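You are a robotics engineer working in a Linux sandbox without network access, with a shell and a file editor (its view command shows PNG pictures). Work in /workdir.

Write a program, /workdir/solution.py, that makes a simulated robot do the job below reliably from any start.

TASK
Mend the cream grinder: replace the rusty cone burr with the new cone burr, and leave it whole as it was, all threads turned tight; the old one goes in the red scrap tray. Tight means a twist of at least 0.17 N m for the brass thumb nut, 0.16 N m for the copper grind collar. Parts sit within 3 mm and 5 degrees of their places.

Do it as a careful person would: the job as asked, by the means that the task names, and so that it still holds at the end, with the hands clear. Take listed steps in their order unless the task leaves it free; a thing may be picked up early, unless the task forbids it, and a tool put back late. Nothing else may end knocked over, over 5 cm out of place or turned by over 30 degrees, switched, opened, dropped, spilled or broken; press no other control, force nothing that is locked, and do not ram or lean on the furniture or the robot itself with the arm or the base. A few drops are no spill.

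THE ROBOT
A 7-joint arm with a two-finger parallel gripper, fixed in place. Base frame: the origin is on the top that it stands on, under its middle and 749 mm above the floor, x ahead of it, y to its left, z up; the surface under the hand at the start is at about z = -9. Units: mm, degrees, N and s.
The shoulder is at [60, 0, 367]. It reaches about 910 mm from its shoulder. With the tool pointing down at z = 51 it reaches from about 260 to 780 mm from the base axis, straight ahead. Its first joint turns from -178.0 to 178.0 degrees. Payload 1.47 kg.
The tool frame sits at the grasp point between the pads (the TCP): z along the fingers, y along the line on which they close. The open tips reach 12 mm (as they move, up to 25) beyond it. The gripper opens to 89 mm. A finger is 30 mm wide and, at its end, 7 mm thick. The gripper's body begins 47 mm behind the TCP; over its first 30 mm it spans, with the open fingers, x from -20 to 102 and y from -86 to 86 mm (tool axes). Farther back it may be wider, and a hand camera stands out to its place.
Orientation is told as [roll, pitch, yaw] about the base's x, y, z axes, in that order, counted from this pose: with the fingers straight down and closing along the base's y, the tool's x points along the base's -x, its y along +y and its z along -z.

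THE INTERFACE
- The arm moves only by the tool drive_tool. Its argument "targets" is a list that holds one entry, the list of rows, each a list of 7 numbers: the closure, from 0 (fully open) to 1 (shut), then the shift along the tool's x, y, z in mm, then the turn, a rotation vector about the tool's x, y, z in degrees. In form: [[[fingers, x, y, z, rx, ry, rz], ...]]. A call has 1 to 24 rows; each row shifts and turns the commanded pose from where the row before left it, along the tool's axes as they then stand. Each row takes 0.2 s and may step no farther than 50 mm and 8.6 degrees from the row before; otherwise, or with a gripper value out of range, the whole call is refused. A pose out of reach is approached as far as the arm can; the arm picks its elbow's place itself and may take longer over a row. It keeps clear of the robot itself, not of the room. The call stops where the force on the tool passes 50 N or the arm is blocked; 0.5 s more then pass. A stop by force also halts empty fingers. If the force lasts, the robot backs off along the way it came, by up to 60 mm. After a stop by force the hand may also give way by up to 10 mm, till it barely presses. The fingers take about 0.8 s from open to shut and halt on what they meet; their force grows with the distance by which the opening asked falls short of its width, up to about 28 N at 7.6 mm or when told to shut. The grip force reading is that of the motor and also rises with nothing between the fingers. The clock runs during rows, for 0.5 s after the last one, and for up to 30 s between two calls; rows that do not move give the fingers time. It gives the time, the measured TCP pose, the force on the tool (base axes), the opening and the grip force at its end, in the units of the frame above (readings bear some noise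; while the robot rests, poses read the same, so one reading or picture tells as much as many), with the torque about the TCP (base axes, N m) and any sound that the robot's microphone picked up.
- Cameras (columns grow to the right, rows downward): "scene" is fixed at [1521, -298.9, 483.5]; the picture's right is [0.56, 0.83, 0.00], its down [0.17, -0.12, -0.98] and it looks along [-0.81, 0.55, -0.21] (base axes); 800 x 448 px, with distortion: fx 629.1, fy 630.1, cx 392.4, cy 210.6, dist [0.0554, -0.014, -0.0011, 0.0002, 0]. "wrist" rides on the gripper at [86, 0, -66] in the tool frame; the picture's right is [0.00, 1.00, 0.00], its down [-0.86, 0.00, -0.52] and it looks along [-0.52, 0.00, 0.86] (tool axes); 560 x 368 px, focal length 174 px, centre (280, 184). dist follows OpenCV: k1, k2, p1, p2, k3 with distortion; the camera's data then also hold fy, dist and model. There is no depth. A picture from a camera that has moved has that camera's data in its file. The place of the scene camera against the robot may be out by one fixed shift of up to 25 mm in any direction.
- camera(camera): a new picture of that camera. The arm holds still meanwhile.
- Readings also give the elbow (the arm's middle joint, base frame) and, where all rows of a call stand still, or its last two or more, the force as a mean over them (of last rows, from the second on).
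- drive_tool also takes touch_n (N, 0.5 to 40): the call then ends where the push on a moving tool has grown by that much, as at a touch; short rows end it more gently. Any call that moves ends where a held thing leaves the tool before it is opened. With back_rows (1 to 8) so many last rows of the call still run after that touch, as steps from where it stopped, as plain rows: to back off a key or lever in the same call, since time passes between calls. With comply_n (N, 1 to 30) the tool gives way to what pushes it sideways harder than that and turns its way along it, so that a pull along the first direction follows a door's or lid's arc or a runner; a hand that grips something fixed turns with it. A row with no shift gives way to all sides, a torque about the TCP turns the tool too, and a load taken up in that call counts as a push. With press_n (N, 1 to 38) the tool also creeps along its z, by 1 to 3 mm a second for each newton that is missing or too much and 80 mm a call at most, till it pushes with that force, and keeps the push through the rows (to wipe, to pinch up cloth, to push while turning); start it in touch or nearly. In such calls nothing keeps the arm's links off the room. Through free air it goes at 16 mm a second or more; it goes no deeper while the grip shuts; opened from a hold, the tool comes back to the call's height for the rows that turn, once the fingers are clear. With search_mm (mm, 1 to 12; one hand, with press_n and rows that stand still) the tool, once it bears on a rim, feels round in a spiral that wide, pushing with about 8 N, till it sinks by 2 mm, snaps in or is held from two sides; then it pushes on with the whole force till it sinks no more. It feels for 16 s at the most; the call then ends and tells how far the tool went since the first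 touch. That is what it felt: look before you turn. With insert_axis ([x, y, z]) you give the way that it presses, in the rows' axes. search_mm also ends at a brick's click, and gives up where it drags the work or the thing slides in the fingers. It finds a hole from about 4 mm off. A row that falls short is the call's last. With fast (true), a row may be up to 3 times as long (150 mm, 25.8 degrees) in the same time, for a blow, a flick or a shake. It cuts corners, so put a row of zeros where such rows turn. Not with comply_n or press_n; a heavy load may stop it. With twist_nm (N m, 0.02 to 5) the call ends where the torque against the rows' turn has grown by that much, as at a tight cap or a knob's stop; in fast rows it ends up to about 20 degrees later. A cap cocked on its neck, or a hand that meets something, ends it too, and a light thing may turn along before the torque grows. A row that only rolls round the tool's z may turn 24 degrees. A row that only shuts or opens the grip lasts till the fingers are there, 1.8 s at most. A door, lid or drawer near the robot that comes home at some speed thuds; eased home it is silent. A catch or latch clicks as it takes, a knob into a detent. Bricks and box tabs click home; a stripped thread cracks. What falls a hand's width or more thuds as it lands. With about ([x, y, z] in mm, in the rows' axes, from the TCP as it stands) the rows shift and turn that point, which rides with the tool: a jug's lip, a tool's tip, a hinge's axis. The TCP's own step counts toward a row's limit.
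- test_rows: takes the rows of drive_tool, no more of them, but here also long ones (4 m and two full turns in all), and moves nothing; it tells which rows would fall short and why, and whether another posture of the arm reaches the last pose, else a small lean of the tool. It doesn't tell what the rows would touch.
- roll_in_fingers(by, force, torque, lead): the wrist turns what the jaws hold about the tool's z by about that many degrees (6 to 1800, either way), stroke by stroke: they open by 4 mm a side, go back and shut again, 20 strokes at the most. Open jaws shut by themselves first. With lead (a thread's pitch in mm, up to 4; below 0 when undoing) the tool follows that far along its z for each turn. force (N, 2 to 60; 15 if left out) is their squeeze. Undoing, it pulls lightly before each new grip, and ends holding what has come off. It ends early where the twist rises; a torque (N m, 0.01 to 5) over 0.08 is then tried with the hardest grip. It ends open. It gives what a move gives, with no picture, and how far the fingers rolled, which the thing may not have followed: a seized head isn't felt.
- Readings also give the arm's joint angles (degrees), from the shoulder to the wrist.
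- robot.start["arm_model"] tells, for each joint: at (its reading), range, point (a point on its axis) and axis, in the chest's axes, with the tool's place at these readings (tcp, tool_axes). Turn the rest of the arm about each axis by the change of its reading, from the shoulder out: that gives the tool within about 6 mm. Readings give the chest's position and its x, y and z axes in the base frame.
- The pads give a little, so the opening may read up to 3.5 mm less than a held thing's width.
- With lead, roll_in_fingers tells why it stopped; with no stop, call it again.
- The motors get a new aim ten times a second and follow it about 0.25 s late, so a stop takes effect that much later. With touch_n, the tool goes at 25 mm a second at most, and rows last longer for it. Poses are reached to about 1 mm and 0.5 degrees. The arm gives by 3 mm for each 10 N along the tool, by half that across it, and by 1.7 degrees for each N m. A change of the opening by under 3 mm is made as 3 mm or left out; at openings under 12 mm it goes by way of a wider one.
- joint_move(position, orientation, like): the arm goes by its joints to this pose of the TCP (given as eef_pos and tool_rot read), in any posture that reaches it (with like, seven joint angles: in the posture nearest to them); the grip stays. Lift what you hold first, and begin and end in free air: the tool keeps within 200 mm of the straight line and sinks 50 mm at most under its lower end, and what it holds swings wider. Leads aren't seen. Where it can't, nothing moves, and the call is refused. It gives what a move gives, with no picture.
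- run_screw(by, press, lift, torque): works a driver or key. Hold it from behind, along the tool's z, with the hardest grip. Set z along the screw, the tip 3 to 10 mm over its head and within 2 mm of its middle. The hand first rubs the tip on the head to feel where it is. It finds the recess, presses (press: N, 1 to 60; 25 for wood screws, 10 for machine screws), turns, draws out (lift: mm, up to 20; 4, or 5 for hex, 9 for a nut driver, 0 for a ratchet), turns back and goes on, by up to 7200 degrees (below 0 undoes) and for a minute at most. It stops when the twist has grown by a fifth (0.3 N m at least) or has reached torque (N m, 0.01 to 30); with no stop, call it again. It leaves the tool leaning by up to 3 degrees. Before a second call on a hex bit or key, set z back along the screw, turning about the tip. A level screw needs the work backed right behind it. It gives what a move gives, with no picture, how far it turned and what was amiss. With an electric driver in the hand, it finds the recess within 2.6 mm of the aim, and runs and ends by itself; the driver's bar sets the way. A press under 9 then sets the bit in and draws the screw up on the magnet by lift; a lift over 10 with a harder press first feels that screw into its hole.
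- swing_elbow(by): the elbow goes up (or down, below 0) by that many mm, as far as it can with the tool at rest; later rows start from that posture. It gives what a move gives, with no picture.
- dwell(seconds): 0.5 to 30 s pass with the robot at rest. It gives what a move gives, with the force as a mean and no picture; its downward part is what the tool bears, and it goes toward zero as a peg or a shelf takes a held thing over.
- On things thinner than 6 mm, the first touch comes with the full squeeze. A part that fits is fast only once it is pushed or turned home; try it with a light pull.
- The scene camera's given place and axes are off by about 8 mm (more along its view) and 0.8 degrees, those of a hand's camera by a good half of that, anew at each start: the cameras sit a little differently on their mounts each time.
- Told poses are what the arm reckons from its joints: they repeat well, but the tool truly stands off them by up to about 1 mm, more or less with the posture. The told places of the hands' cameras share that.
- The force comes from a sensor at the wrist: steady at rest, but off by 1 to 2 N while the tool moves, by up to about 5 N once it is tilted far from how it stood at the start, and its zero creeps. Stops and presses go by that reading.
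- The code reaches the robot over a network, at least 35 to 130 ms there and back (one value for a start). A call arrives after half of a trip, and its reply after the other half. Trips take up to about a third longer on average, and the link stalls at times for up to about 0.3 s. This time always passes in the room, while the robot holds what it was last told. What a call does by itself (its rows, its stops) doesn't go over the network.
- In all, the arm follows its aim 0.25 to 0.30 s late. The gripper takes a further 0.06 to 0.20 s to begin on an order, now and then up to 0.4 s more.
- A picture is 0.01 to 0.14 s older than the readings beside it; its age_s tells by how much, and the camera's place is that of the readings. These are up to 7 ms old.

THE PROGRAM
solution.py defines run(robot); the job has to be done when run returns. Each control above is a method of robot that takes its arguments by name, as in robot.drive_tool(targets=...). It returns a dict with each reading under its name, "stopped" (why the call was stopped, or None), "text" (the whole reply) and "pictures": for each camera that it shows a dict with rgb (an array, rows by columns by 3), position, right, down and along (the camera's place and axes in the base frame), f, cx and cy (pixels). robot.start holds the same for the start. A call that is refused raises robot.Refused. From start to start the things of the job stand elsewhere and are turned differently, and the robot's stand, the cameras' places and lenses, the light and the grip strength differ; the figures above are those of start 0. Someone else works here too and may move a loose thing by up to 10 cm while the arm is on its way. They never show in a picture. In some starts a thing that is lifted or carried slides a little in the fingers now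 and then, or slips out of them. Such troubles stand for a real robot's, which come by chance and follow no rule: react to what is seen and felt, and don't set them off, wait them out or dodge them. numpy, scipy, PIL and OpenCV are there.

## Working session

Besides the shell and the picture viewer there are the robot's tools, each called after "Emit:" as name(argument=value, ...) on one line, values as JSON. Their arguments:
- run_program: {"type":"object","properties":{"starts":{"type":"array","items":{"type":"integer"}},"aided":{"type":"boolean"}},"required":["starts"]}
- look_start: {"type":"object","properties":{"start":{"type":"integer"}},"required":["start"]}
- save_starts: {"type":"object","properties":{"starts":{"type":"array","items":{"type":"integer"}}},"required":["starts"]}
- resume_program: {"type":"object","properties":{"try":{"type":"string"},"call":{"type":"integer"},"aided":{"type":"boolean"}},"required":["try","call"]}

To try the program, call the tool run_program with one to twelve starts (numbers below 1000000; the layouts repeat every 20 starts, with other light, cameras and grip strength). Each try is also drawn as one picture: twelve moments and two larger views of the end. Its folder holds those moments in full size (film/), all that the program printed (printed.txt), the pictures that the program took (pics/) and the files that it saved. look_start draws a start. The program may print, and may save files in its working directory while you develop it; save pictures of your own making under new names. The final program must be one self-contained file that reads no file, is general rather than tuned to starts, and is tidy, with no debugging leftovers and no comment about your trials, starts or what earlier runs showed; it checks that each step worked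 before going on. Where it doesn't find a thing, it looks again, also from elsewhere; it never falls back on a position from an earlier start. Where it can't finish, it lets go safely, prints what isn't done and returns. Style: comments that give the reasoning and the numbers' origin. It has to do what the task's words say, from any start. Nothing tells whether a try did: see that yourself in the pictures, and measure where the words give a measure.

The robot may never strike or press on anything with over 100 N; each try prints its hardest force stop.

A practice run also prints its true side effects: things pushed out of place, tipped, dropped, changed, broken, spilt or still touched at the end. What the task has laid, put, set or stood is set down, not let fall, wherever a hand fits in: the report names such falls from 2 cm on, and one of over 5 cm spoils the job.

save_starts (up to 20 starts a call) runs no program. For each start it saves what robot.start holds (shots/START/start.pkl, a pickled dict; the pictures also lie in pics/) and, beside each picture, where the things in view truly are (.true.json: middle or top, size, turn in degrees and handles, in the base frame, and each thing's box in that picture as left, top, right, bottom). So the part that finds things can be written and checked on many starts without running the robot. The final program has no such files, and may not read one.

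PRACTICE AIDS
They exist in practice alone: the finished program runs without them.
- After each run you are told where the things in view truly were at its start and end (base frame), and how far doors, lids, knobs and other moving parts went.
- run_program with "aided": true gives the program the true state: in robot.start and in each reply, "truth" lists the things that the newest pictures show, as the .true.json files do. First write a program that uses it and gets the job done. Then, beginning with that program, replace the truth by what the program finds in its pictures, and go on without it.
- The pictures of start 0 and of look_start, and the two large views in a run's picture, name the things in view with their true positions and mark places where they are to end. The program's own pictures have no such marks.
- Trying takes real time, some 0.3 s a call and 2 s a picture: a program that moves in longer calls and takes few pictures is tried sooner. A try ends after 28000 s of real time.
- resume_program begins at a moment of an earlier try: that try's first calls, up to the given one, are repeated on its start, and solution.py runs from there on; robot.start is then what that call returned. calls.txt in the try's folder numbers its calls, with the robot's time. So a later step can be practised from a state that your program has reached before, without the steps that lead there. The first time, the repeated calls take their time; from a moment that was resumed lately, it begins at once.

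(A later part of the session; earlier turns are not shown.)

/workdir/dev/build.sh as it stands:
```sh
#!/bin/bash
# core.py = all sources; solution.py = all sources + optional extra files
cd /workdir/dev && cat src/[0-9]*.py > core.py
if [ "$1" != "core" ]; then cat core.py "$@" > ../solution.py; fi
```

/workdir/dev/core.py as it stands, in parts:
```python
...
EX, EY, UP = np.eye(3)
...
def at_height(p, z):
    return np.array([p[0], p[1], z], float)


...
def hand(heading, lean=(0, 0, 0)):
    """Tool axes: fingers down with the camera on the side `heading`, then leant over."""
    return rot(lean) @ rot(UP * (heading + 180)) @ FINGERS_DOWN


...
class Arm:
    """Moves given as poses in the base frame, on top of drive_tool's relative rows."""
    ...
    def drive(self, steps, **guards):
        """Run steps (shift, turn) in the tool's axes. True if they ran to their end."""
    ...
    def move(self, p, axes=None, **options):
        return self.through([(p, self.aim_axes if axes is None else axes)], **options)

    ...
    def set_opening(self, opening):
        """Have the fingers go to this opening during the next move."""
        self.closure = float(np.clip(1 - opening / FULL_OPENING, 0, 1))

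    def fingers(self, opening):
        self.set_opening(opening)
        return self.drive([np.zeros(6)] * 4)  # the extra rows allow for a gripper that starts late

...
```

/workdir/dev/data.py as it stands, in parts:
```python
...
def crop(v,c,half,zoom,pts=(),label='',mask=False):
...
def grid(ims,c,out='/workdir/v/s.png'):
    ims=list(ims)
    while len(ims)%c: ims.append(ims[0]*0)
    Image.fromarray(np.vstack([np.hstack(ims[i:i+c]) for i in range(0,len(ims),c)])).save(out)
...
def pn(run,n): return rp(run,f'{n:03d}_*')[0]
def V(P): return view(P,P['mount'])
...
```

View /workdir/runs/018_start14/film.png

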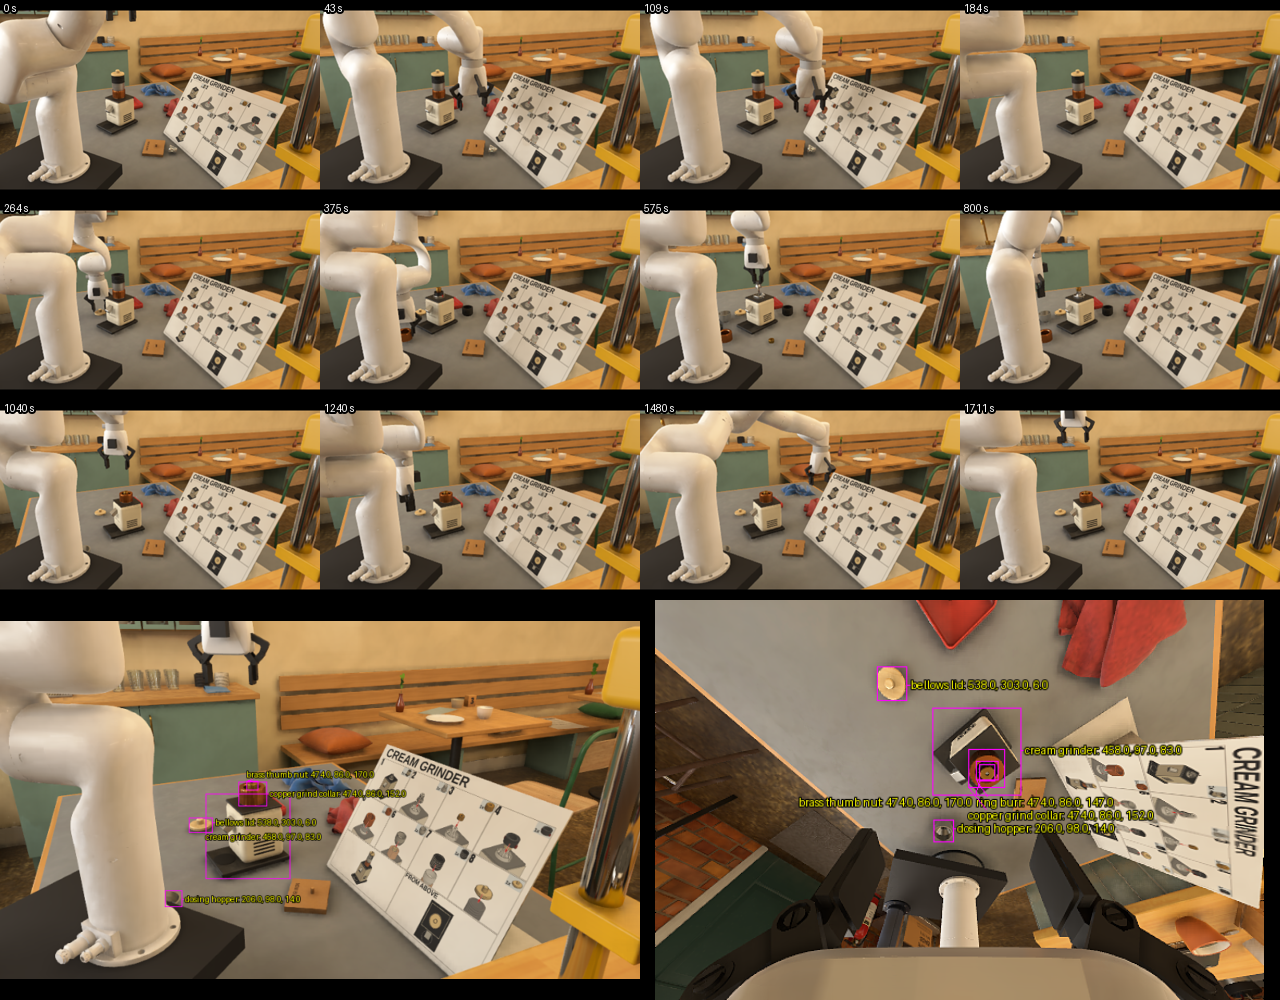

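```bash
cd /workdir/runs/018_start14; sed -n '667,785p' log.txt | cut -c1-230
```

```text
>fit hopper
 >make_handy hopper
 >make_handy hopper
 >take_loose hopper
  #411 t983 10r d[63.1 -168.4 153.3] rz-0 | [440.9 314.2 63.7] H(39.7 l-0.1,-0.1) F [-0.1 -0.1 -0.1] T0.02 o83.2    
  #412 pic 70 take_loose
  =fit_upright -> (P([442.2 314.5 -8.1] t0.0@0), 0.59) 
  >grip hopper P([442.2 314.5 -8.1] t0.0@0)
   #413 t985 5r d[0.3 0.2 23.0] rz0 touch_n=6 | [441.9 315.1 40.1] H(39.7 l-0.1,-0.1) F [0.1 0.2 0.0] T0.03 o82.8    
   #414 t986 4r d[-0.2 0.6 5.0] rz0 touch_n=5 | [442.1 313.7 35.2] H(39.7 l-0.1,-0.1) F [-0.2 0.0 0.1] T0.02 o83.2    
    #415 t988 4r d[0.0 0.0 0.0] rz0 | [442.1 313.8 35.2] H(39.7 l0.0,-0.0) F [-0.2 0.1 0.1] T0.03 o57.1    
   =shut_on P([0.6 -0.0 43.3] t180.0@0) None 28.40
 #416 t989 3r d[0.0 0.0 -25.0] rz0 | [441.5 313.4 60.3] H(39.7 l-0.1,-0.1) F [0.0 0.3 -0.7] T0.02 o57.1  true[441.0, 314.0, 39.0] tilt0  
 >insert hopper
  >offer hopper
   #417 t994 20r d[-88.2 165.8 -184.4] rz21 | [449.6 127.9 244.8] H(18.1 l0.0,0.3) F [0.3 0.2 -0.7] T0.03 o57.1  true[449.0, 128.0, 224.0] tilt0  
   #418 pic 71 offer
   =sight_held P([0.6 -0.0 43.3] t180.0@0) 0.25 0.46
    =fit_upright -> (P([500.0 144.3 133.9] t0.0@0), 0.65) 
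   =sight_grinder True [500.1 144.3 -8.1] 256.17
   #419 t995 3r d[53.0 0.0 -0.0] rz-0 | [500.0 144.8 244.6] H(18.1 l0.1,0.1) F [-0.2 -0.1 -1.1] T0.02 o57.1  true[500.0, 145.0, 223.0] tilt0  
  #420 t997 4r d[0.0 -0.0 19.9] rz0 touch_n=4.00 | [500.4 144.7 224.9] H(18.1 l0.1,0.0) F [0.1 0.0 -1.1] T0.02 o57.1  true[500.0, 145.0, 204.0] tilt0  
  #421 t1000 20r d[-0.9 0.3 30.9] rz0 touch_n=3.00 | [500.3 144.7 208.9] H(18.1 l0.1,0.1) F [-0.1 -0.1 -0.6] T0.02 o57.1 row 13: touch true[500.0, 145.0, 188.0] tilt0  
  #422 pic 72 insert
  =sight_held P([0.6 -0.0 43.3] t180.0@0) 0.75 0.42
  >coax hopper 0
   #423 t1001 3r d[0.0 0.0 0.0] rz0 press_n=5 | [500.4 144.4 203.6] H(18.1 l0.1,0.0) F [-0.6 -0.3 -0.2] T0.02 o57.1  true[500.0, 145.0, 183.0] tilt0  
   #424 t1002 24r d[-1.1 0.1 37.2] rz0 touch_n=3.00 | [500.3 144.5 203.6] H(18.1 l0.1,0.0) F [-0.6 0.2 0.4] T0.01 o57.1 row 3: touch true[500.0, 145.0, 183.0] tilt0  
  #425 pic 73 insert
  =sight_held P([0.6 -0.0 43.3] t180.0@0) 0.25 0.39
 #426 t1004 4r d[0.0 0.0 0.0] rz0 | [500.3 144.5 203.6] H(18.1 l0.1,0.0) F [-0.3 0.3 0.0] T0.02 o82.3    
 #427 t1006 4r d[0.0 0.0 -41.3] rz0 | [500.6 144.6 245.0] H(18.1 l0.1,0.0) F [-0.1 0.1 -0.3] T0.02 o82.3    
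 #428 pic 74 fit
  =fit_upright -> (P([500.5 144.5 133.9] t0.0@0), 0.48) 
 =sight_grinder True [500.3 144.4 -8.1] 256.67
 =sits_right True 0.55 [-0.6 -0.1 -0.4] 0.77
>fit bellows
 >make_handy bellows
 >make_handy bellows
 >take_loose bellows
  #429 t1009 9r d[131.8 99.9 184.1] rz10 | [652.2 79.8 60.6] H(7.9 l-0.1,0.2) F [0.0 0.2 -0.3] T0.02 o82.3    
  #430 pic 75 take_loose
  =fit_upright -> (P([652.4 80.1 -8.1] t0.0@0), 0.71) 
  >grip bellows P([652.4 80.1 -8.0] t0.0@0)
   #431 t1010 5r d[0.1 -0.0 20.9] rz0 touch_n=6 | [652.4 80.3 39.9] H(8.0 l-0.1,0.1) F [-0.2 -0.2 -0.1] T0.02 o82.3    
   #432 t1012 4r d[0.0 0.2 5.0] rz0 touch_n=5 | [652.3 80.3 35.0] H(8.0 l-0.1,0.1) F [0.1 0.2 -0.2] T0.02 o82.3    
    #433 t1015 4r d[0.0 0.0 0.0] rz0 | [652.3 80.3 34.4] H(8.0 l-0.1,0.1) F [0.1 0.3 0.2] T0.02 o54.8 row 4: the held thing left the tool   
   =shut_on P([0.2 0.0 43.0] t179.9@180) None 3.40
 #434 t1016 3r d[-0.0 0.0 -25.6] rz0 | [651.5 80.5 59.7] H(8.0 l-0.1,0.2) F [0.0 0.3 -0.6] T0.01 o53.2  true[652.0, 81.0, 38.0] tilt0  
 >insert bellows
  >offer bellows
   #435 t1022 24r d[-151.1 -75.2 -237.0] rz-8 | [490.3 124.6 297.1] H(16.4 l-0.1,-0.2) F [-0.1 0.3 -0.6] T0.02 o53.2  true[490.0, 125.0, 275.0] tilt0  
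   #436 t1023 6r d[-37.7 -15.4 24.1] rz-2 | [449.2 128.1 273.7] H(18.3 l-0.0,-0.2) F [-0.4 0.3 -0.7] T0.02 o53.2  true[450.0, 128.0, 252.0] tilt0  
   #437 pic 76 offer
   =sight_held P([0.2 0.0 43.0] t179.9@180) 0.50 0.60
    =fit_upright -> (P([500.6 144.6 133.9] t0.0@0), 0.66) 
   =sight_grinder True [500.5 144.5 -8.1] 256.67
   #438 t1025 3r d[53.9 0.1 0.0] rz0 | [501.2 145.2 273.1] H(18.3 l-0.1,-0.1) F [-0.1 0.5 -0.5] T0.02 o53.2  true[501.0, 145.0, 251.0] tilt0  
  #439 t1026 5r d[0.0 0.0 20.3] rz0 touch_n=4.00 | [500.7 144.9 252.6] H(18.3 l-0.1,-0.1) F [-0.4 0.2 -0.6] T0.03 o53.2  true[501.0, 145.0, 230.0] tilt0  
  #440 t1029 14r d[-0.5 0.3 22.0] rz0 touch_n=3.00 | [500.8 144.7 243.5] H(18.3 l-0.1,-0.1) F [-0.5 0.1 0.2] T0.02 o53.2 row 8: touch true[500.0, 145.0, 222.0] tilt6  
  #441 pic 77 insert
  =sight_held P([0.2 0.0 43.0] t179.9@180) 0.50 0.28
  >coax bellows 0
   #442 t1030 3r d[0.0 0.0 0.0] rz0 press_n=5 | [501.8 145.0 241.9] H(18.3 l-0.0,-0.3) F [-0.9 -0.2 3.2] T0.04 o54.0  true[500.0, 145.0, 222.0] tilt9  
   #443 t1031 24r d[-1.5 0.1 37.2] rz0 touch_n=3.00 | [501.7 144.8 241.0] H(18.3 l-0.1,-0.1) F [0.2 0.8 -0.7] T0.02 o53.5 row 3: touch true[500.0, 145.0, 222.0] tilt8  
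  #444 pic 78 insert
  =sight_held P([0.2 0.0 43.0] t179.9@180) -2.25 0.37
  >coax bellows 1
   #445 t1035 3r d[0.0 0.0 0.0] rz0 press_n=7 search_mm=3 | [501.8 145.1 227.1] H(18.3 l-0.0,0.1) F [-0.3 0.0 3.8] T0.02 o53.5 row 3: it sank and bears again, or is held from two sides the tool went since the first touch: [-0.2, -
   #446 t1036 24r d[0.1 0.0 37.2] rz0 touch_n=3.00 | [501.7 145.0 227.1] H(18.3 l0.1,0.1) F [-0.3 -0.1 0.5] T0.02 o53.5 row 3: touch true[499.0, 144.0, 218.0] tilt0  
  #447 pic 79 insert
  =sight_held P([0.2 0.0 40.8] t179.9@180) -11.75 0.36
 #448 t1039 4r d[0.0 0.0 0.0] rz0 | [502.3 145.9 228.5] H(18.3 l0.1,-0.1) F [0.0 0.3 0.1] T0.03 o81.6  heard: thud, thud, thud   
 #449 t1040 4r d[-0.1 0.0 -51.8] rz0 | [502.6 145.9 280.6] H(18.3 l0.2,-0.2) F [-0.1 0.2 -0.1] T0.02 o81.6    
 #450 pic 80 fit
  =fit_upright -> (P([506.0 148.9 133.9] t0.0@0), 0.00) 
 =sight_grinder False [500.5 144.5 -8.1] 256.67
 =sits_right False -0.03 [0.1 -0.1 -3.4] 0.11
 #451 t1044 16r d[-7.7 9.7 -8.3] rz-115 | [510.6 133.5 289.3] H(133.2 l0.5,-0.1) F [-0.4 0.8 0.4] T0.01 o88.8    
 #452 pic 81 fit
 #453 t1048 16r d[1.5 -21.0 0.1] rz115 | [486.0 140.4 289.2] H(18.1 l0.1,-0.2) F [-0.3 0.3 0.1] T0.02 o88.8    
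 #454 pic 82 fit
 #455 t1052 16r d[1.5 -21.0 0.1] rz115 | [502.2 159.2 289.1] H(-97.0 l-0.1,0.0) F [0.1 0.3 0.0] T0.02 o88.8    
 #456 pic 83 fit
 =sits_right False -0.00 [0.1 0.0 7.0] 0.25
!!fit Trouble('the bellows does not sit right')
>fit bellows
 >make_handy bellows
  >find bellows
   >examine bellows [500.5 144.5 204.9]
    #457 t1054 2r d[-0.1 -0.0 0.1] rz-0 | [502.1 159.2 289.0] H(-96.9 l-0.1,0.0) F [0.0 0.2 0.0] T0.01 o88.8    
    #458 pic 84 examine
    #459 t1058 16r d[1.5 21.0 0.0] rz-115 | [485.9 139.8 288.9] H(18.1 l-0.0,-0.2) F [0.0 0.6 -0.3] T0.03 o88.8    
    #460 pic 85 examine
    #461 t1062 16r d[1.4 21.1 0.0] rz-115 | [511.1 134.2 289.3] H(133.1 l0.2,0.1) F [-0.1 0.1 -0.2] T0.02 o88.8    
    #462 pic 86 examine
    =resting_places bellows -> ((0.17, P([505.8 139.6 162.8] t84.2@-122)), (0.15, P([506.1 140.7 163.7] t86.4@-121)), (0.10, P([489.5 107.0 165.6] t90.7@67)), (0.10, P([480.1 103.6 165.1] t93.7@50)) ..31) 6s
   #463 t1069 6r d[33.7 -72.5 -18.3] rz-0 | [442.8 110.9 295.9] H(133.2 l7.4,-23.0) F [-0.3 0.7 -0.3] T-0.02 o88.8    
   #464 pic 87 find
   #465 t1074 17r d[44.6 57.1 -0.7] rz115 | [520.7 150.9 307.0] H(18.3 l-3.6,11.1) F [0.0 0.6 -0.3] T0.03 o88.8    
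   #466 pic 88 find
   #467 t1078 16r d[-34.2 27.5 2.4] rz115 | [467.9 148.6 305.5] H(-96.9 l4.1,-11.4) F [0.2 0.1 -0.1] T0.02 o88.8    
   #468 pic 89 find
   =resting_places bellows -> ((0.29, P([376.0 116.7 21.2] t97.2@-32)), (0.25, P([402.1 160.5 32.0] t90.0@-32)), (0.25, P([402.1 160.5 32.0] t90.0@-32)), (0.24, P([412.0 94.8 19.0] t83.0@149)) ..55) 39s
   >examine bellows [393.7 105.6 18.6]
    #469 t1110 11r d[5.0 140.8 149.2] rz-44 | [361.3 110.4 129.1] H(-52.4 l3.8,-11.4) F [-0.3 0.2 -0.1] T0.01 o88.8    
    #470 pic 90 examine
    #471 t1112 5r d[0.5 6.3 30.1] rz-25 | [364.5 107.1 99.3] H(-27.6 l3.4,-11.6) F [-0.2 0.2 -0.5] T0.02 o88.8    
    #472 pic 91 examine
    #473 t1118 21r d[7.5 -15.1 -29.7] rz-115 | [375.1 84.4 133.3] H(87.8 l3.5,-12.4) F [1.5 1.2 8.8] T0.03 o90.0    
   !!examine Trouble('the arm was stopped on its way')
>fit bellows
 >make_handy bellows
  >find bellows
   >examine bellows [500.5 144.5 204.9]
    #474 t1121 11r d[18.3 172.0 -132.9] rz-45 | [510.0 132.5 281.3] H(132.9 l-0.2,0.9) F [-0.1 0.3 -0.3] T0.02 o88.8    
   !!examine Trouble('the arm was stopped on its way')
>fit bellows
 >make_handy bellows
```

```bash
cd /workdir/dev; cat data.py; sed -n '724,735p' ../runs/018_start14/log.txt | cut -c1-400
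```

```text
import glob,pickle,types,numpy as np,cv2
from PIL import Image
import core
def rundir(i):
    return sorted(glob.glob(f'/workdir/runs/0[01][019]_start{i}'))[-1]
def load(f): return pickle.load(open(f,'rb'))
def pics(i,tag): return [load(f) for f in sorted(glob.glob(rundir(i)+f'/p*_{tag}.pkl'))]
def view(P,mount=np.zeros(6)):
    return core.View(P,mount,types.SimpleNamespace(p=np.array(P['p']),axes=P['R'],opening=P['opening']))
def crop(v,c,half,zoom,pts=(),label='',mask=False):
    c=np.rint(v.project(np.array(c,float))).astype(int); im=v.rgb*(0.6+0.4*v.open[...,None]) if mask else v.rgb
    im=np.pad(im.astype(np.uint8),((400,400),(400,400),(0,0))); c=np.clip(c,-200,[760,560])
    im=im[c[1]+400-half:c[1]+400+half,c[0]+400-half:c[0]+400+half]
    im=cv2.resize(im,None,fx=zoom,fy=zoom,interpolation=cv2.INTER_CUBIC)
    for P,col in zip(pts,[(0,255,0),(255,0,255),(0,128,255),(255,255,0)]):
        for u in (v.project(P)-c+half+0.5)*zoom-0.5: cv2.circle(im,tuple(np.rint(u).astype(int).tolist()),0 if zoom<5 else 1,col,-1)
    if label: cv2.putText(im,label,(3,14),0,0.45,(0,0,0),3); cv2.putText(im,label,(3,14),0,0.45,(255,255,0),1)
    return im
def grid(ims,c,out='/workdir/v/s.png'):
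    ims=list(ims)
    while len(ims)%c: ims.append(ims[0]*0)
    Image.fromarray(np.vstack([np.hstack(ims[i:i+c]) for i in range(0,len(ims),c)])).save(out)
np.set_printoptions(precision=2,suppress=True,linewidth=200)
PARTS={p.name:p for p in (core.LID,core.BELLOWS,core.HOPPER,core.COLLAR,core.RING,core.NUT,core.RUSTY,core.NEW)}
def rp(run,pat): return [load(f) for f in sorted(glob.glob(sorted(glob.glob(f'/workdir/runs/*{run}'))[-1]+f'/p{pat}.pkl'))]
def pn(run,n): return rp(run,f'{n:03d}_*')[0]
def V(P): return view(P,P['mount'])
def bench_of(P):
    b=core.Bench.__new__(core.Bench); B=P['bench']; b.axis=B['axis']; b.z=b.axis[2]; b.yaw=B['yaw']; b.grey=B['grey']; b.fitted={PARTS[n]:(B['fitted'][n] if isinstance(B['fitted'],dict) else 0.) for n in B['fitted']}; b.lost={PARTS[n]:v for n,v in B.get('lost',{}).items()}
    b.loose={PARTS[n]:core.Pose(*v) for n,v in B['loose'].items()}; b.panels=B['panels']; return b
def held_of(P): return PARTS[P['held']],core.Pose(*P['in_hand']).carried_by(P['p'],P['R'])
def job_at(run,n):
    """A Mender in the state of picture n of a run."""
    d=sorted(glob.glob(f'/workdir/runs/*{run}'))[-1]; P=pn(run,n); j=core.Mender(types.SimpleNamespace(start=load(d+'/start.pkl'))); j.mount=P['mount']
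    S=rp(run,'*turn_overhead')[-3:]+rp(run,'*survey'); b=bench_of(P); j.bench=core.Bench([view(Q,j.mount) for Q in S],b.axis)
    for k in ('fitted','loose','panels','yaw','lost'): setattr(j.bench,k,getattr(b,k))
    put(j,P['p'],P['R']); j.arm.opening=P['opening']
    if P['held']: j.held=PARTS[P['held']]; j.in_hand=core.Pose(*P['in_hand'])
    return j
def put(j,p,R): a=j.arm; a.p=a.aim=p; a.axes=a.aim_axes=R; a.q=a.chain.elbow_up(p,R)
def hmap(j,half=140):
    H=j.bench.heights(); c=((j.bench.axis[:2]+1200)/4).astype(int)
    return cv2.applyColorMap(np.sqrt(np.clip(H.top-j.bench.z,0,255)*255).astype(np.uint8)[c[1]-half:c[1]+half,c[0]-half:c[0]+half],cv2.COLORMAP_JET)[::-1,:,::-1]
   #438 t1025 3r d[53.9 0.1 0.0] rz0 | [501.2 145.2 273.1] H(18.3 l-0.1,-0.1) F [-0.1 0.5 -0.5] T0.02 o53.2  true[501.0, 145.0, 251.0] tilt0  
  #439 t1026 5r d[0.0 0.0 20.3] rz0 touch_n=4.00 | [500.7 144.9 252.6] H(18.3 l-0.1,-0.1) F [-0.4 0.2 -0.6] T0.03 o53.2  true[501.0, 145.0, 230.0] tilt0  
  #440 t1029 14r d[-0.5 0.3 22.0] rz0 touch_n=3.00 | [500.8 144.7 243.5] H(18.3 l-0.1,-0.1) F [-0.5 0.1 0.2] T0.02 o53.2 row 8: touch true[500.0, 145.0, 222.0] tilt6  
  #441 pic 77 insert
  =sight_held P([0.2 0.0 43.0] t179.9@180) 0.50 0.28
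  >coax bellows 0
   #442 t1030 3r d[0.0 0.0 0.0] rz0 press_n=5 | [501.8 145.0 241.9] H(18.3 l-0.0,-0.3) F [-0.9 -0.2 3.2] T0.04 o54.0  true[500.0, 145.0, 222.0] tilt9  
   #443 t1031 24r d[-1.5 0.1 37.2] rz0 touch_n=3.00 | [501.7 144.8 241.0] H(18.3 l-0.1,-0.1) F [0.2 0.8 -0.7] T0.02 o53.5 row 3: touch true[500.0, 145.0, 222.0] tilt8  
  #444 pic 78 insert
  =sight_held P([0.2 0.0 43.0] t179.9@180) -2.25 0.37
  >coax bellows 1
   #445 t1035 3r d[0.0 0.0 0.0] rz0 press_n=7 search_mm=3 | [501.8 145.1 227.1] H(18.3 l-0.0,0.1) F [-0.3 0.0 3.8] T0.02 o53.5 row 3: it sank and bears again, or is held from two sides the tool went since the first touch: [-0.2, -0.1, -7.2] true[499.0, 145.0, 218.0] tilt0  
```

```bash
cd /workdir/runs; for d in 01[1-8]_start*; do [ -f $d/log.txt ] || continue; awk -v d=$d '/^>fit bellows/{f=1} /^>fit lid/{f=0} f&&/touch_n=3|press_n/{print d, $0}' $d/log.txt | sed -e 's/H([^)]*)//' -e 's/  */ /g' | cut -c1-210; done
```

```text
012_start16 #408 t808 11r d[-0.7 0.1 17.0] rz0 touch_n=3.00 | [230.4 428.7 246.0] F [-0.9 0.5 0.2] T-0.01 o38.7 row 10: touch true[231.0, 429.0, 222.0] tilt0
012_start3 #443 t849 11r d[0.2 0.1 17.0] rz0 touch_n=3.00 | [385.3 463.9 248.3] F [0.8 0.3 -1.0] T-0.02 o39.6 row 8: touch true[386.0, 463.0, 220.0] tilt0
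012_start3 #444 t866 3r d[0.0 0.0 0.0] rz0 press_n=8 search_mm=3 | [388.7 462.9 247.8] F [0.1 -0.7 6.2] T0.02 o39.9 the tool went since the first touch: [3.5, -1.3, -0.5] true[389.0, 462.0, 220.0] tilt0
012_start3 #445 t867 6r d[-1.0 -3.4 8.8] rz0 touch_n=3.00 | [388.4 462.6 247.8] F [0.6 0.2 0.3] T-0.02 o39.6 row 3: touch true[389.0, 462.0, 220.0] tilt0
012_start3 #451 t875 11r d[-0.0 -0.5 17.0] rz0 touch_n=3.00 | [385.2 463.4 247.9] F [0.5 0.0 -0.6] T-0.01 o39.6 row 9: touch true[386.0, 463.0, 220.0] tilt0
012_start3 #452 t892 3r d[0.0 0.0 0.0] rz0 press_n=8 search_mm=3 | [386.0 461.0 247.3] F [0.5 -0.7 6.1] T0.01 o39.9 the tool went since the first touch: [0.3, -2.9, -0.5] true[387.0, 460.0, 220.0] tilt0
012_start3 #453 t893 6r d[1.3 -2.3 8.4] rz0 touch_n=3.00 | [385.9 461.3 247.3] F [0.9 0.4 -0.8] T-0.01 o39.6 row 3: touch true[387.0, 461.0, 220.0] tilt0
012_start3 #459 t901 11r d[-0.3 -0.1 17.0] rz0 touch_n=3.00 | [385.1 463.5 247.3] F [0.4 0.0 -1.0] T-0.02 o39.6 row 9: touch true[386.0, 463.0, 220.0] tilt0
012_start3 #460 t918 3r d[0.0 0.0 0.0] rz0 press_n=8 search_mm=3 | [383.2 462.0 246.7] F [1.0 0.7 5.9] T0.01 o39.9 the tool went since the first touch: [-2.3, -1.5, -0.3] true[384.0, 462.0, 220.0] tilt1
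012_start3 #461 t919 6r d[1.8 0.3 7.8] rz0 touch_n=3.00 | [383.5 462.0 246.7] F [0.9 0.7 -0.7] T-0.02 o39.6 row 2: touch true[384.0, 462.0, 220.0] tilt1
014_start0 #513 t1186 14r d[0.2 -0.0 22.0] rz0 touch_n=3.00 | [422.4 315.7 241.4] F [0.5 0.0 0.2] T-0.03 o39.2 row 11: touch true[423.0, 316.0, 217.0] tilt0 
014_start1 #406 t855 14r d[-0.1 0.1 22.0] rz0 touch_n=3.00 | [424.4 387.6 247.0] F [0.2 0.1 0.8] T-0.03 o40.5 row 11: touch true[424.0, 387.0, 221.0] tilt0 
014_start2 #374 t741 14r d[-0.6 -0.0 22.0] rz0 touch_n=3.00 | [263.6 391.9 247.5] F [0.1 0.3 0.8] T0.02 o39.4 row 11: touch true[264.0, 392.0, 222.0] tilt0 q[-58, -1, 121, 130, 1, 49, -1]
014_start3 #368 t730 14r d[-0.3 -0.5 22.0] rz0 touch_n=3.00 | [386.6 465.9 244.0] F [0.3 -0.1 -0.8] T-0.02 o40.3 row 12: touch true[387.0, 465.0, 220.0] tilt0 
014_start4 #380 t775 14r d[0.2 -0.3 22.0] rz0 touch_n=3.00 | [511.7 207.4 277.8] F [15.4 -4.1 13.9] T0.09 o70.5 row 11: touch true[481.0, 263.0, 209.0] tilt145 
014_start4 #382 t776 3r d[0.0 0.0 0.0] rz0 press_n=5 | [496.6 209.1 238.8] F [0.6 -0.1 0.2] T0.00 o0.0 heard: thud, thud, thud true[973.0, 13.0, 23.0] tilt90 
014_start4 #383 t782 24r d[0.1 -0.1 37.2] rz0 touch_n=3.00 | [496.7 209.3 200.6] F [0.1 0.3 0.1] T0.01 o0.0 heard: thud, thud, thud true[3732.0, -2264.0, -717.0] tilt90 
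014_start4 #384 t783 5r d[0.0 -0.0 7.8] rz0 touch_n=3.00 | [496.6 209.3 192.9] F [0.2 0.1 0.5] T0.00 o0.0 true[3732.0, -2264.0, -717.0] tilt90 
014_start5 #357 t710 14r d[-0.3 -0.2 22.0] rz0 touch_n=3.00 | [401.1 209.6 245.9] F [0.1 -0.1 0.5] T-0.02 o40.8 row 11: touch true[402.0, 210.0, 220.0] tilt0 
014_start6 #361 t771 14r d[-0.5 0.3 22.0] rz0 touch_n=3.00 | [231.2 405.7 243.0] F [-0.3 -0.3 -0.1] T0.00 o39.2 row 11: touch true[232.0, 406.0, 218.0] tilt0 q[19, 1, 47, 130, -1, 48, 0]
014_start9 #354 t714 14r d[-0.3 0.5 22.0] rz0 touch_n=3.00 | [522.5 225.0 247.8] F [-0.4 -0.1 0.5] T0.00 o40.8 row 11: touch true[523.0, 226.0, 221.0] tilt0 
016_start10 #439 t835 14r d[0.1 0.0 22.0] rz0 touch_n=3.00 | [477.1 241.4 239.2] F [-0.5 0.4 -0.2] T-0.01 o53.5 row 11: the held thing left the tool true[477.0, 242.0, 218.0] tilt0 q[-21, 13, 53, 121, -14, 50, 
016_start10 #462 t914 14r d[-0.5 -0.1 22.0] rz0 touch_n=3.00 | [476.4 240.8 244.7] F [-0.5 0.1 0.3] T-0.01 o53.1 row 9: touch true[476.0, 242.0, 222.0] tilt8 
016_start11 #461 t855 14r d[0.1 -0.0 22.0] rz0 touch_n=3.00 | [378.4 319.1 245.2] F [-0.5 -0.6 0.8] T0.02 o53.6 row 10: touch true[379.0, 319.0, 223.0] tilt0 
016_start12 #481 t963 14r d[-0.3 -0.8 22.0] rz0 touch_n=3.00 | [432.6 280.3 245.5] F [-0.3 0.5 0.7] T0.01 o53.2 row 11: touch true[433.0, 280.0, 223.0] tilt0 q[-38, 24, 80, 123, -29, 55, -68]
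016_start19 #451 t865 14r d[0.3 -0.1 22.0] rz0 touch_n=3.00 | [398.9 305.5 248.2] F [0.4 -0.2 -0.3] T0.01 o53.9 row 11: touch true[399.0, 306.0, 226.0] tilt1 
016_start8 #425 t813 14r d[-0.4 0.0 22.0] rz0 touch_n=3.00 | [597.6 -30.4 246.5] F [-0.1 0.2 0.0] T0.02 o54.0 row 10: the held thing left the tool true[598.0, -30.0, 225.0] tilt0 
016_start8 #604 t1261 11r d[0.2 -0.0 17.0] rz0 touch_n=3.00 | [418.0 -46.9 40.7] F [-0.2 -0.2 -0.8] T0.01 o53.6 row 6: touch true[420.0, -47.0, 20.0] tilt0 
018_start13 #365 t806 14r d[-0.8 0.0 22.0] rz0 touch_n=3.00 | [183.3 497.9 243.5] F [-0.3 -0.6 0.3] T0.01 o53.6 row 10: touch true[183.0, 497.0, 222.0] tilt0 
018_start14 #440 t1029 14r d[-0.5 0.3 22.0] rz0 touch_n=3.00 | [500.8 144.7 243.5] F [-0.5 0.1 0.2] T0.02 o53.2 row 8: touch true[500.0, 145.0, 222.0] tilt6 
018_start14 #442 t1030 3r d[0.0 0.0 0.0] rz0 press_n=5 | [501.8 145.0 241.9] F [-0.9 -0.2 3.2] T0.04 o54.0 true[500.0, 145.0, 222.0] tilt9 
018_start14 #443 t1031 24r d[-1.5 0.1 37.2] rz0 touch_n=3.00 | [501.7 144.8 241.0] F [0.2 0.8 -0.7] T0.02 o53.5 row 3: touch true[500.0, 145.0, 222.0] tilt8 
018_start14 #445 t1035 3r d[0.0 0.0 0.0] rz0 press_n=7 search_mm=3 | [501.8 145.1 227.1] F [-0.3 0.0 3.8] T0.02 o53.5 row 3: it sank and bears again, or is held from two sides the tool went since the first touc
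018_start14 #446 t1036 24r d[0.1 0.0 37.2] rz0 touch_n=3.00 | [501.7 145.0 227.1] F [-0.3 -0.1 0.5] T0.02 o53.5 row 3: touch true[499.0, 144.0, 218.0] tilt0 
018_start15 #366 t769 14r d[-0.6 0.5 22.0] rz0 touch_n=3.00 | [503.0 -214.1 240.8] F [-0.7 0.5 0.5] T0.03 o54.0 row 9: touch true[503.0, -214.0, 217.0] tilt0 
018_start16 #385 t890 14r d[0.3 0.3 22.0] rz0 touch_n=3.00 | [230.9 430.7 243.8] F [-1.0 0.5 0.3] T0.00 o53.1 row 11: touch true[231.0, 431.0, 222.0] tilt0 
018_start17 #371 t833 14r d[-0.3 -0.0 22.0] rz0 touch_n=3.00 | [527.6 -207.0 241.9] F [-0.1 0.2 0.8] T-0.01 o51.6 row 10: touch true[527.0, -207.0, 219.0] tilt0 
018_start4 #348 t766 14r d[0.3 0.3 22.0] rz0 touch_n=3.00 | [496.3 209.5 241.7] F [0.3 -0.2 -0.1] T-0.01 o53.6 row 11: touch true[495.0, 210.0, 220.0] tilt0 
018_start8 #367 t850 14r d[-0.5 0.4 22.0] rz0 touch_n=3.00 | [596.4 -31.1 247.0] F [-0.9 0.2 -0.1] T0.03 o53.6 row 11: touch true[597.0, -31.0, 225.0] tilt0 
```

```bash
cd /workdir/dev; cat > /tmp/a.py <<'E'
from data import *
ims=[]
for n in (76,77,78,79,80):
    P=pn('018_start14',n); v=V(P)
    ims.append(crop(v,P['p']-np.array([0,0,25]),100,2,label=str(n)))
    print(n,{k:(t['centre'],t['tilt'],t.get('yaw')) for k,t in P['truth'].items() if 'bell' in k or 'hopper' in k or 'cream' in k})
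grid(ims,3)
print(P['truth']['bellows'])
E
python3 /tmp/a.py 2>&1 || PYTHONPATH=. python3 /tmp/a.py; ls ../runs/018_start14 | grep -v pkl; sed -n '444,450p' ../runs/018_start14/calls.txt | cut -c1-200
```

```text
Traceback (most recent call last):
  File "/tmp/a.py", line 1, in <module>
    from data import *
ModuleNotFoundError: No module named 'data'
calls.txt
film
film.png
log.txt
pics
printed.txt
solution.py
444 1031.3 s camera
445 1035.0 s drive_tool
446 1036.2 s drive_tool
447 1036.2 s camera
448 1038.6 s drive_tool
449 1040.0 s drive_tool
450 1040.0 s cameraTraceback (most recent call last):
  File "/tmp/a.py", line 1, in <module>
    from data import *
  File "/workdir/dev/data.py", line 1, in <module>
    import glob,pickle,types,numpy as np,cv2
ModuleNotFoundError: No module named 'cv2'
```

View /workdir/v/s.png

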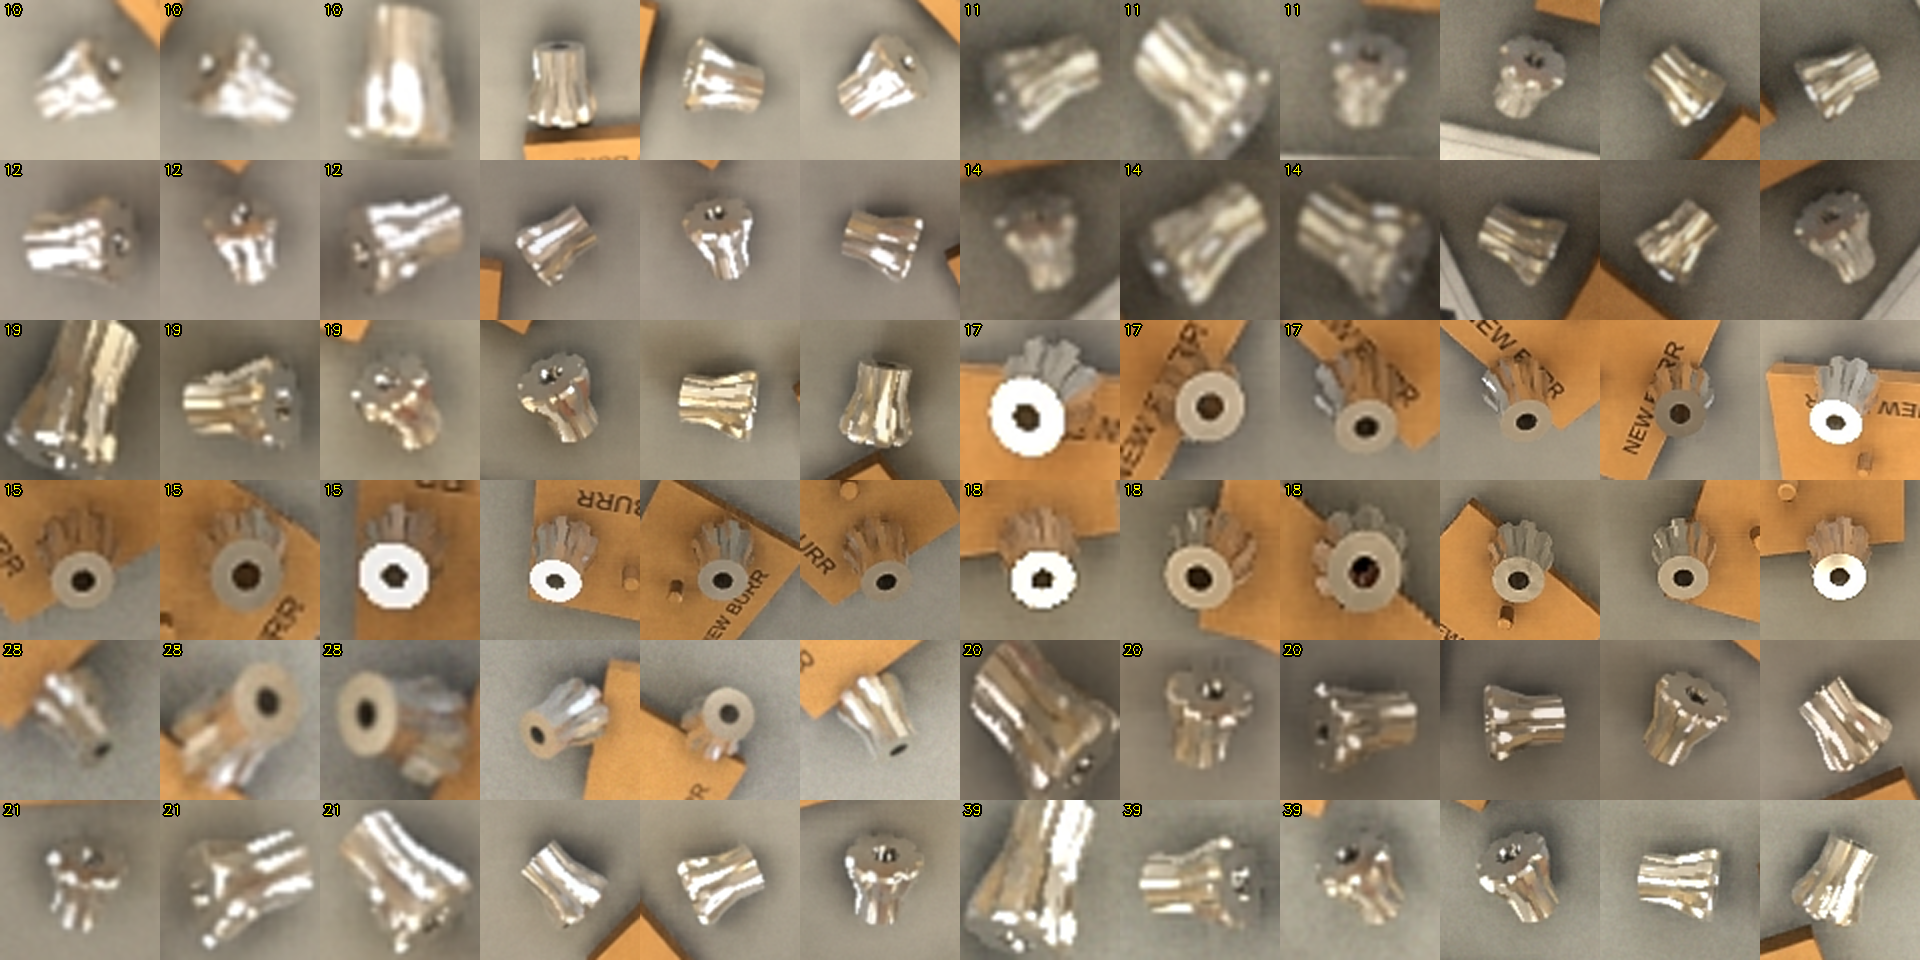

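```bash
cd /workdir/dev; python3 - < /tmp/a.py
```

```text
76 {'cream grinder': ([481.0, 149.0, 83.0], 0, -104.0), 'dosing hopper': ([500.0, 145.0, 182.0], 0, -104.0), 'bellows': ([450.0, 128.0, 252.0], 0, -105.0), 'bellows lid': ([538.0, 303.0, 6.0], 0, -90.0)}
77 {'cream grinder': ([481.0, 149.0, 83.0], 0, -104.0), 'dosing hopper': ([501.0, 145.0, 183.0], 0, -104.0), 'bellows': ([500.0, 145.0, 222.0], 7, -105.0), 'bellows lid': ([538.0, 303.0, 6.0], 0, -90.0)}
78 {'cream grinder': ([481.0, 149.0, 83.0], 0, -104.0), 'dosing hopper': ([500.0, 145.0, 182.0], 0, -104.0), 'bellows': ([500.0, 145.0, 222.0], 8, -105.0), 'bellows lid': ([538.0, 303.0, 6.0], 0, -90.0)}
79 {'cream grinder': ([481.0, 149.0, 83.0], 0, -104.0), 'dosing hopper': ([500.0, 145.0, 182.0], 0, -105.0), 'bellows': ([499.0, 144.0, 218.0], 0, -105.0), 'bellows lid': ([538.0, 303.0, 6.0], 0, -90.0)}
80 {'cream grinder': ([458.0, 97.0, 83.0], 0, -122.0), 'dosing hopper': ([206.0, 98.0, 14.0], 0, -61.0), 'bellows': ([-44.0, 131.0, 20.0], 90, -141.0), 'bellows lid': ([538.0, 303.0, 6.0], 0, -90.0)}
{'name': 'bellows', 'centre': [-44.0, 131.0, 20.0], 'size': [58.0, 58.0, 42.0], 'yaw': -141.0, 'tilt': 90, 'foot_top_z': [-14.0, 54.0]}
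```

View /workdir/v/s.png

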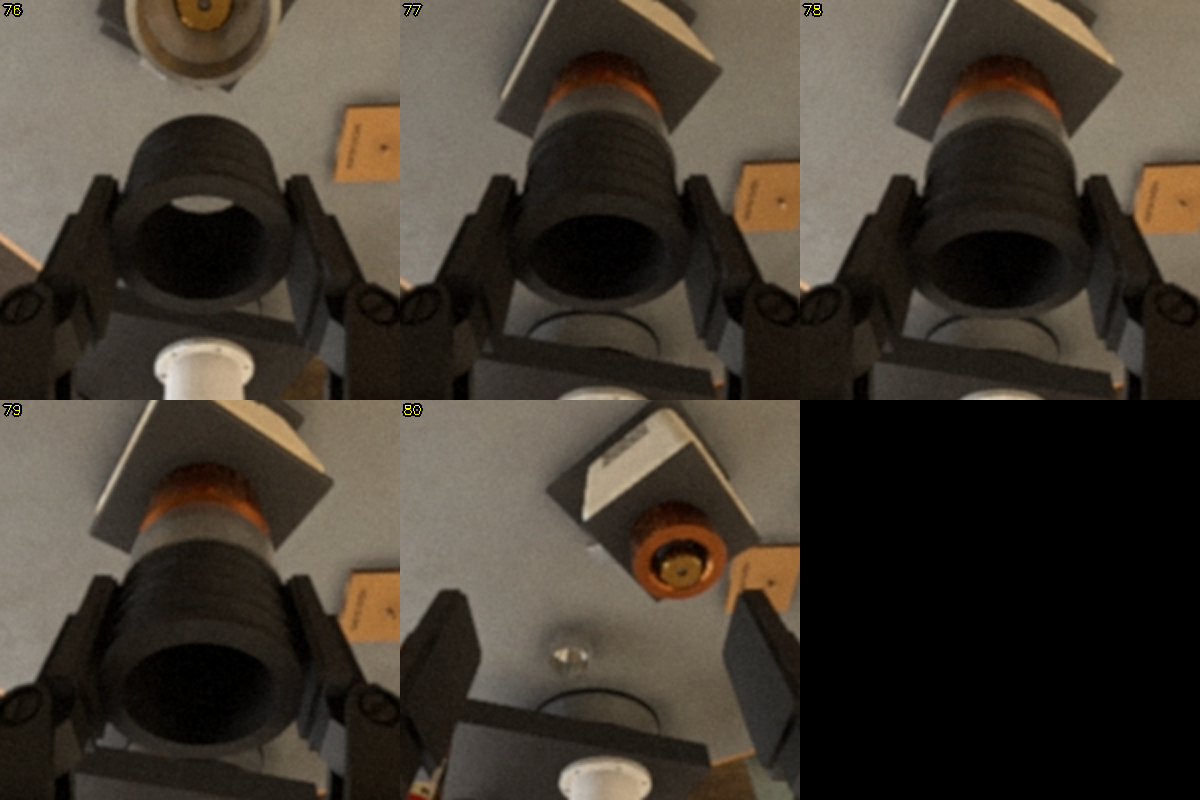

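```bash
cd /workdir/dev; cat > x_rel.py <<'E'

def run(robot):
    def show(o,tag):
        t={x['name']:x for x in o.get('truth',[]) if 'centre' in x}
        print(tag,o['eef_pos'],o['ft_force'],o['opening'],o['gripper_force'],o['stopped'],[(n[:7],t[n]['centre'],t[n]['tilt'],t[n]['yaw'],t[n]['size']) for n in ('bellows','dosing hopper') if n in t],'thud' in o['text'])
    show(robot.start,'start')
    for op in (56.6,60,64,70,82):
        show(robot.drive_tool(targets=[[[1-op/89,0,0,0,0,0,0]]*2]),op)
E
./build.sh x_rel.py
```

```text
(no output)
```

Emit:
resume_program(try="018_start14", call=447, aided=true)

```text
start 14: the program ran to its end; ended at 1043 s after 5 calls; force stops 0; side effects: none; picture: runs/019_start14/film.png
truly, at the start (base frame, mm): cream grinder middle [481.0, 149.0, 83.0], turned -103.0 degrees; new cone burr middle [400.0, -175.0, 4.0], turned -4.0 degrees; dosing hopper middle [500.0, 144.0, 182.0], turned -103.0 degrees; bellows middle [500.0, 144.0, 218.0], turned -103.0 degrees; bellows lid middle [500.0, 144.0, 246.0], turned -103.0 degrees; copper grind collar middle [500.0, 144.0, 152.0], turned -103.0 degrees; red scrap tray top [709.0, 229.0, -4.0], turned -124.0 degrees
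truly, at the end (base frame, mm): cream grinder middle [458.0, 97.0, 83.0], turned -122.0 degrees; new cone burr middle [474.0, 87.0, 149.0], turned 94.0 degrees; ring burr middle [474.0, 86.0, 147.0], turned -123.0 degrees; dosing hopper middle [206.0, 98.0, 14.0], turned -61.0 degrees; bellows lid middle [538.0, 303.0, 6.0], turned -90.0 degrees; brass thumb nut middle [474.0, 86.0, 170.0], turned -69.0 degrees; copper grind collar middle [474.0, 86.0, 152.0], turned -72.0 degrees; red scrap tray middle [709.0, 229.0, 4.0], turned -124.0 degrees; spare part card middle [387.0, -100.0, 4.0], turned -159.0 degrees; red t-shirt middle [767.0, -77.0, 14.0], its own corners (two of the hem, then the upper outer ends) [[714.0, -63.0, -5.0], [774.0, -75.0, -7.0], [753.0, -145.0, -7.0], [806.0, 40.0, -7.0]], the middle of its top edge [825.0, -78.0, -6.0], 22% lying open
start [501.4, 144.9, 227.1] [-0.4, 0.0, 0.3] 53.5 1.9 None [('bellows', [499.0, 144.0, 218.0], 0, -105.0, [58.0, 58.0, 42.0]), ('dosing ', [500.0, 145.0, 182.0], 0, -105.0, [58.0, 58.0, 45.0])] False
56.6 [502.5, 146.5, 228.4] [0.2, 0.1, -0.2] 56.9 0.1 None [('bellows', [-42.0, 134.0, 21.0], 88, -156.0, [58.0, 58.0, 42.0]), ('dosing ', [212.0, 105.0, 18.0], 17, -122.0, [58.0, 58.0, 45.0])] True
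60 [502.6, 146.5, 228.4] [0.0, 0.1, 0.1] 60.0 0.1 None [('bellows', [-44.0, 131.0, 20.0], 90, -140.0, [58.0, 58.0, 42.0]), ('dosing ', [206.0, 98.0, 14.0], 0, -61.0, [58.0, 58.0, 45.0])] False
64 [502.5, 146.5, 228.4] [-0.1, 0.1, 0.0] 64.0 0.0 None [('bellows', [-44.0, 131.0, 20.0], 90, -140.0, [58.0, 58.0, 42.0]), ('dosing ', [206.0, 98.0, 14.0], 0, -61.0, [58.0, 58.0, 45.0])] False
70 [502.5, 146.5, 228.4] [-0.1, 0.1, -0.1] 70.0 0.0 None [('bellows', [-44.0, 131.0, 20.0], 90, -140.0, [58.0, 58.0, 42.0]), ('dosing ', [206.0, 98.0, 14.0], 0, -61.0, [58.0, 58.0, 45.0])] False
82 [502.6, 146.5, 228.4] [-0.1, 0.0, 0.0] 81.6 0.1 None [('bellows', [-44.0, 131.0, 20.0], 90, -140.0, [58.0, 58.0, 42.0]), ('dosing ', [206.0, 98.0, 14.0], 0, -61.0, [58.0, 58.0, 45.0])] False
```

```bash
cd /workdir/dev; cat > x_bel.py <<'E'

YAW, OPEN, N, SEED = 0, 53, 150, 1
def run(robot):
    rng=np.random.default_rng(SEED); T={}
    class P:
        start=robot.start; Refused=robot.Refused
        def drive_tool(s,**k):
            o=robot.drive_tool(**k); T.update({x['name']:x for x in o.get('truth',[]) if 'centre' in x}); T['thud']='thud' in o['text']; return o
    arm=Arm(P()); arm.set_opening(OPEN); arm.fingers(OPEN); L=open('log.txt','w')
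    axes=hand(18.3+YAW); ax=np.array([500.5,144.6,0]); arm.move(ax+252*UP,axes); n=0; short=0
    for i in range(N):
        off=np.r_[rng.normal(0,0.3,2),0]; axes=hand(18.3+YAW+rng.normal(0,0.7))
        arm.move(ax+off+252*UP,axes)
        arm.move(ax+off+232*UP+at_height(arm.aim-arm.p,0),pace=1.6,touch_n=3); th=T['thud']; z=arm.p[2]
        b,h=T['bellows'],T['dosing hopper']
        print(i,off.round(1),arm.p,arm.opening,(arm.stopped or '')[:50],b['centre'],b['tilt'],b['yaw'],h['centre'],h['yaw'],file=L,flush=True)
        short+=b['centre'][2]>219.5
        if not th: arm.drive([np.zeros(6)]*10); th=T['thud']
        if th or T['bellows']['tilt']>12: print('burst' if th else 'tilted',i); break
    print('cycles',i,'short',short)
E
./build.sh x_bel.py
```

```text
(no output)
```

Emit:
resume_program(try="018_start14", call=438, aided=true)

```text
start 14: the program ran to its end; ended at 1033 s after 5 calls; force stops 0; side effects: burr hopper on the floor; burr bellows on the floor; burr hopper does not stay where it was left; picture: runs/020_start14/film.png
truly, at the start (base frame, mm): cream grinder middle [481.0, 149.0, 83.0], turned -103.0 degrees; new cone burr middle [400.0, -175.0, 4.0], turned -4.0 degrees; dosing hopper middle [500.0, 144.0, 182.0], turned -103.0 degrees; bellows middle [500.0, 144.0, 218.0], turned -103.0 degrees; bellows lid middle [500.0, 144.0, 246.0], turned -103.0 degrees; copper grind collar middle [500.0, 144.0, 152.0], turned -103.0 degrees; red scrap tray top [709.0, 229.0, -4.0], turned -124.0 degrees
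truly, at the end (base frame, mm): cream grinder middle [457.0, -15.0, 51.0], turned -100.0 degrees; bellows lid middle [538.0, 303.0, 6.0], turned -90.0 degrees; brass thumb nut middle [460.0, -105.0, 52.0], turned -10.0 degrees; copper grind collar middle [464.0, -87.0, 52.0], turned -11.0 degrees; rusty cone burr middle [709.0, 230.0, 11.0], turned -93.0 degrees; red scrap tray top [709.0, 229.0, -4.0], turned -124.0 degrees; red scrap tray middle [709.0, 229.0, 4.0], turned -124.0 degrees; spare part card middle [387.0, -107.0, 4.0], turned -159.0 degrees; red t-shirt middle [767.0, -77.0, 14.0], its own corners (two of the hem, then the upper outer ends) [[714.0, -63.0, -5.0], [774.0, -75.0, -7.0], [753.0, -145.0, -7.0], [806.0, 40.0, -7.0]], the middle of its top edge [825.0, -78.0, -6.0], 22% lying open
burst 0
cycles 0 short 0
```

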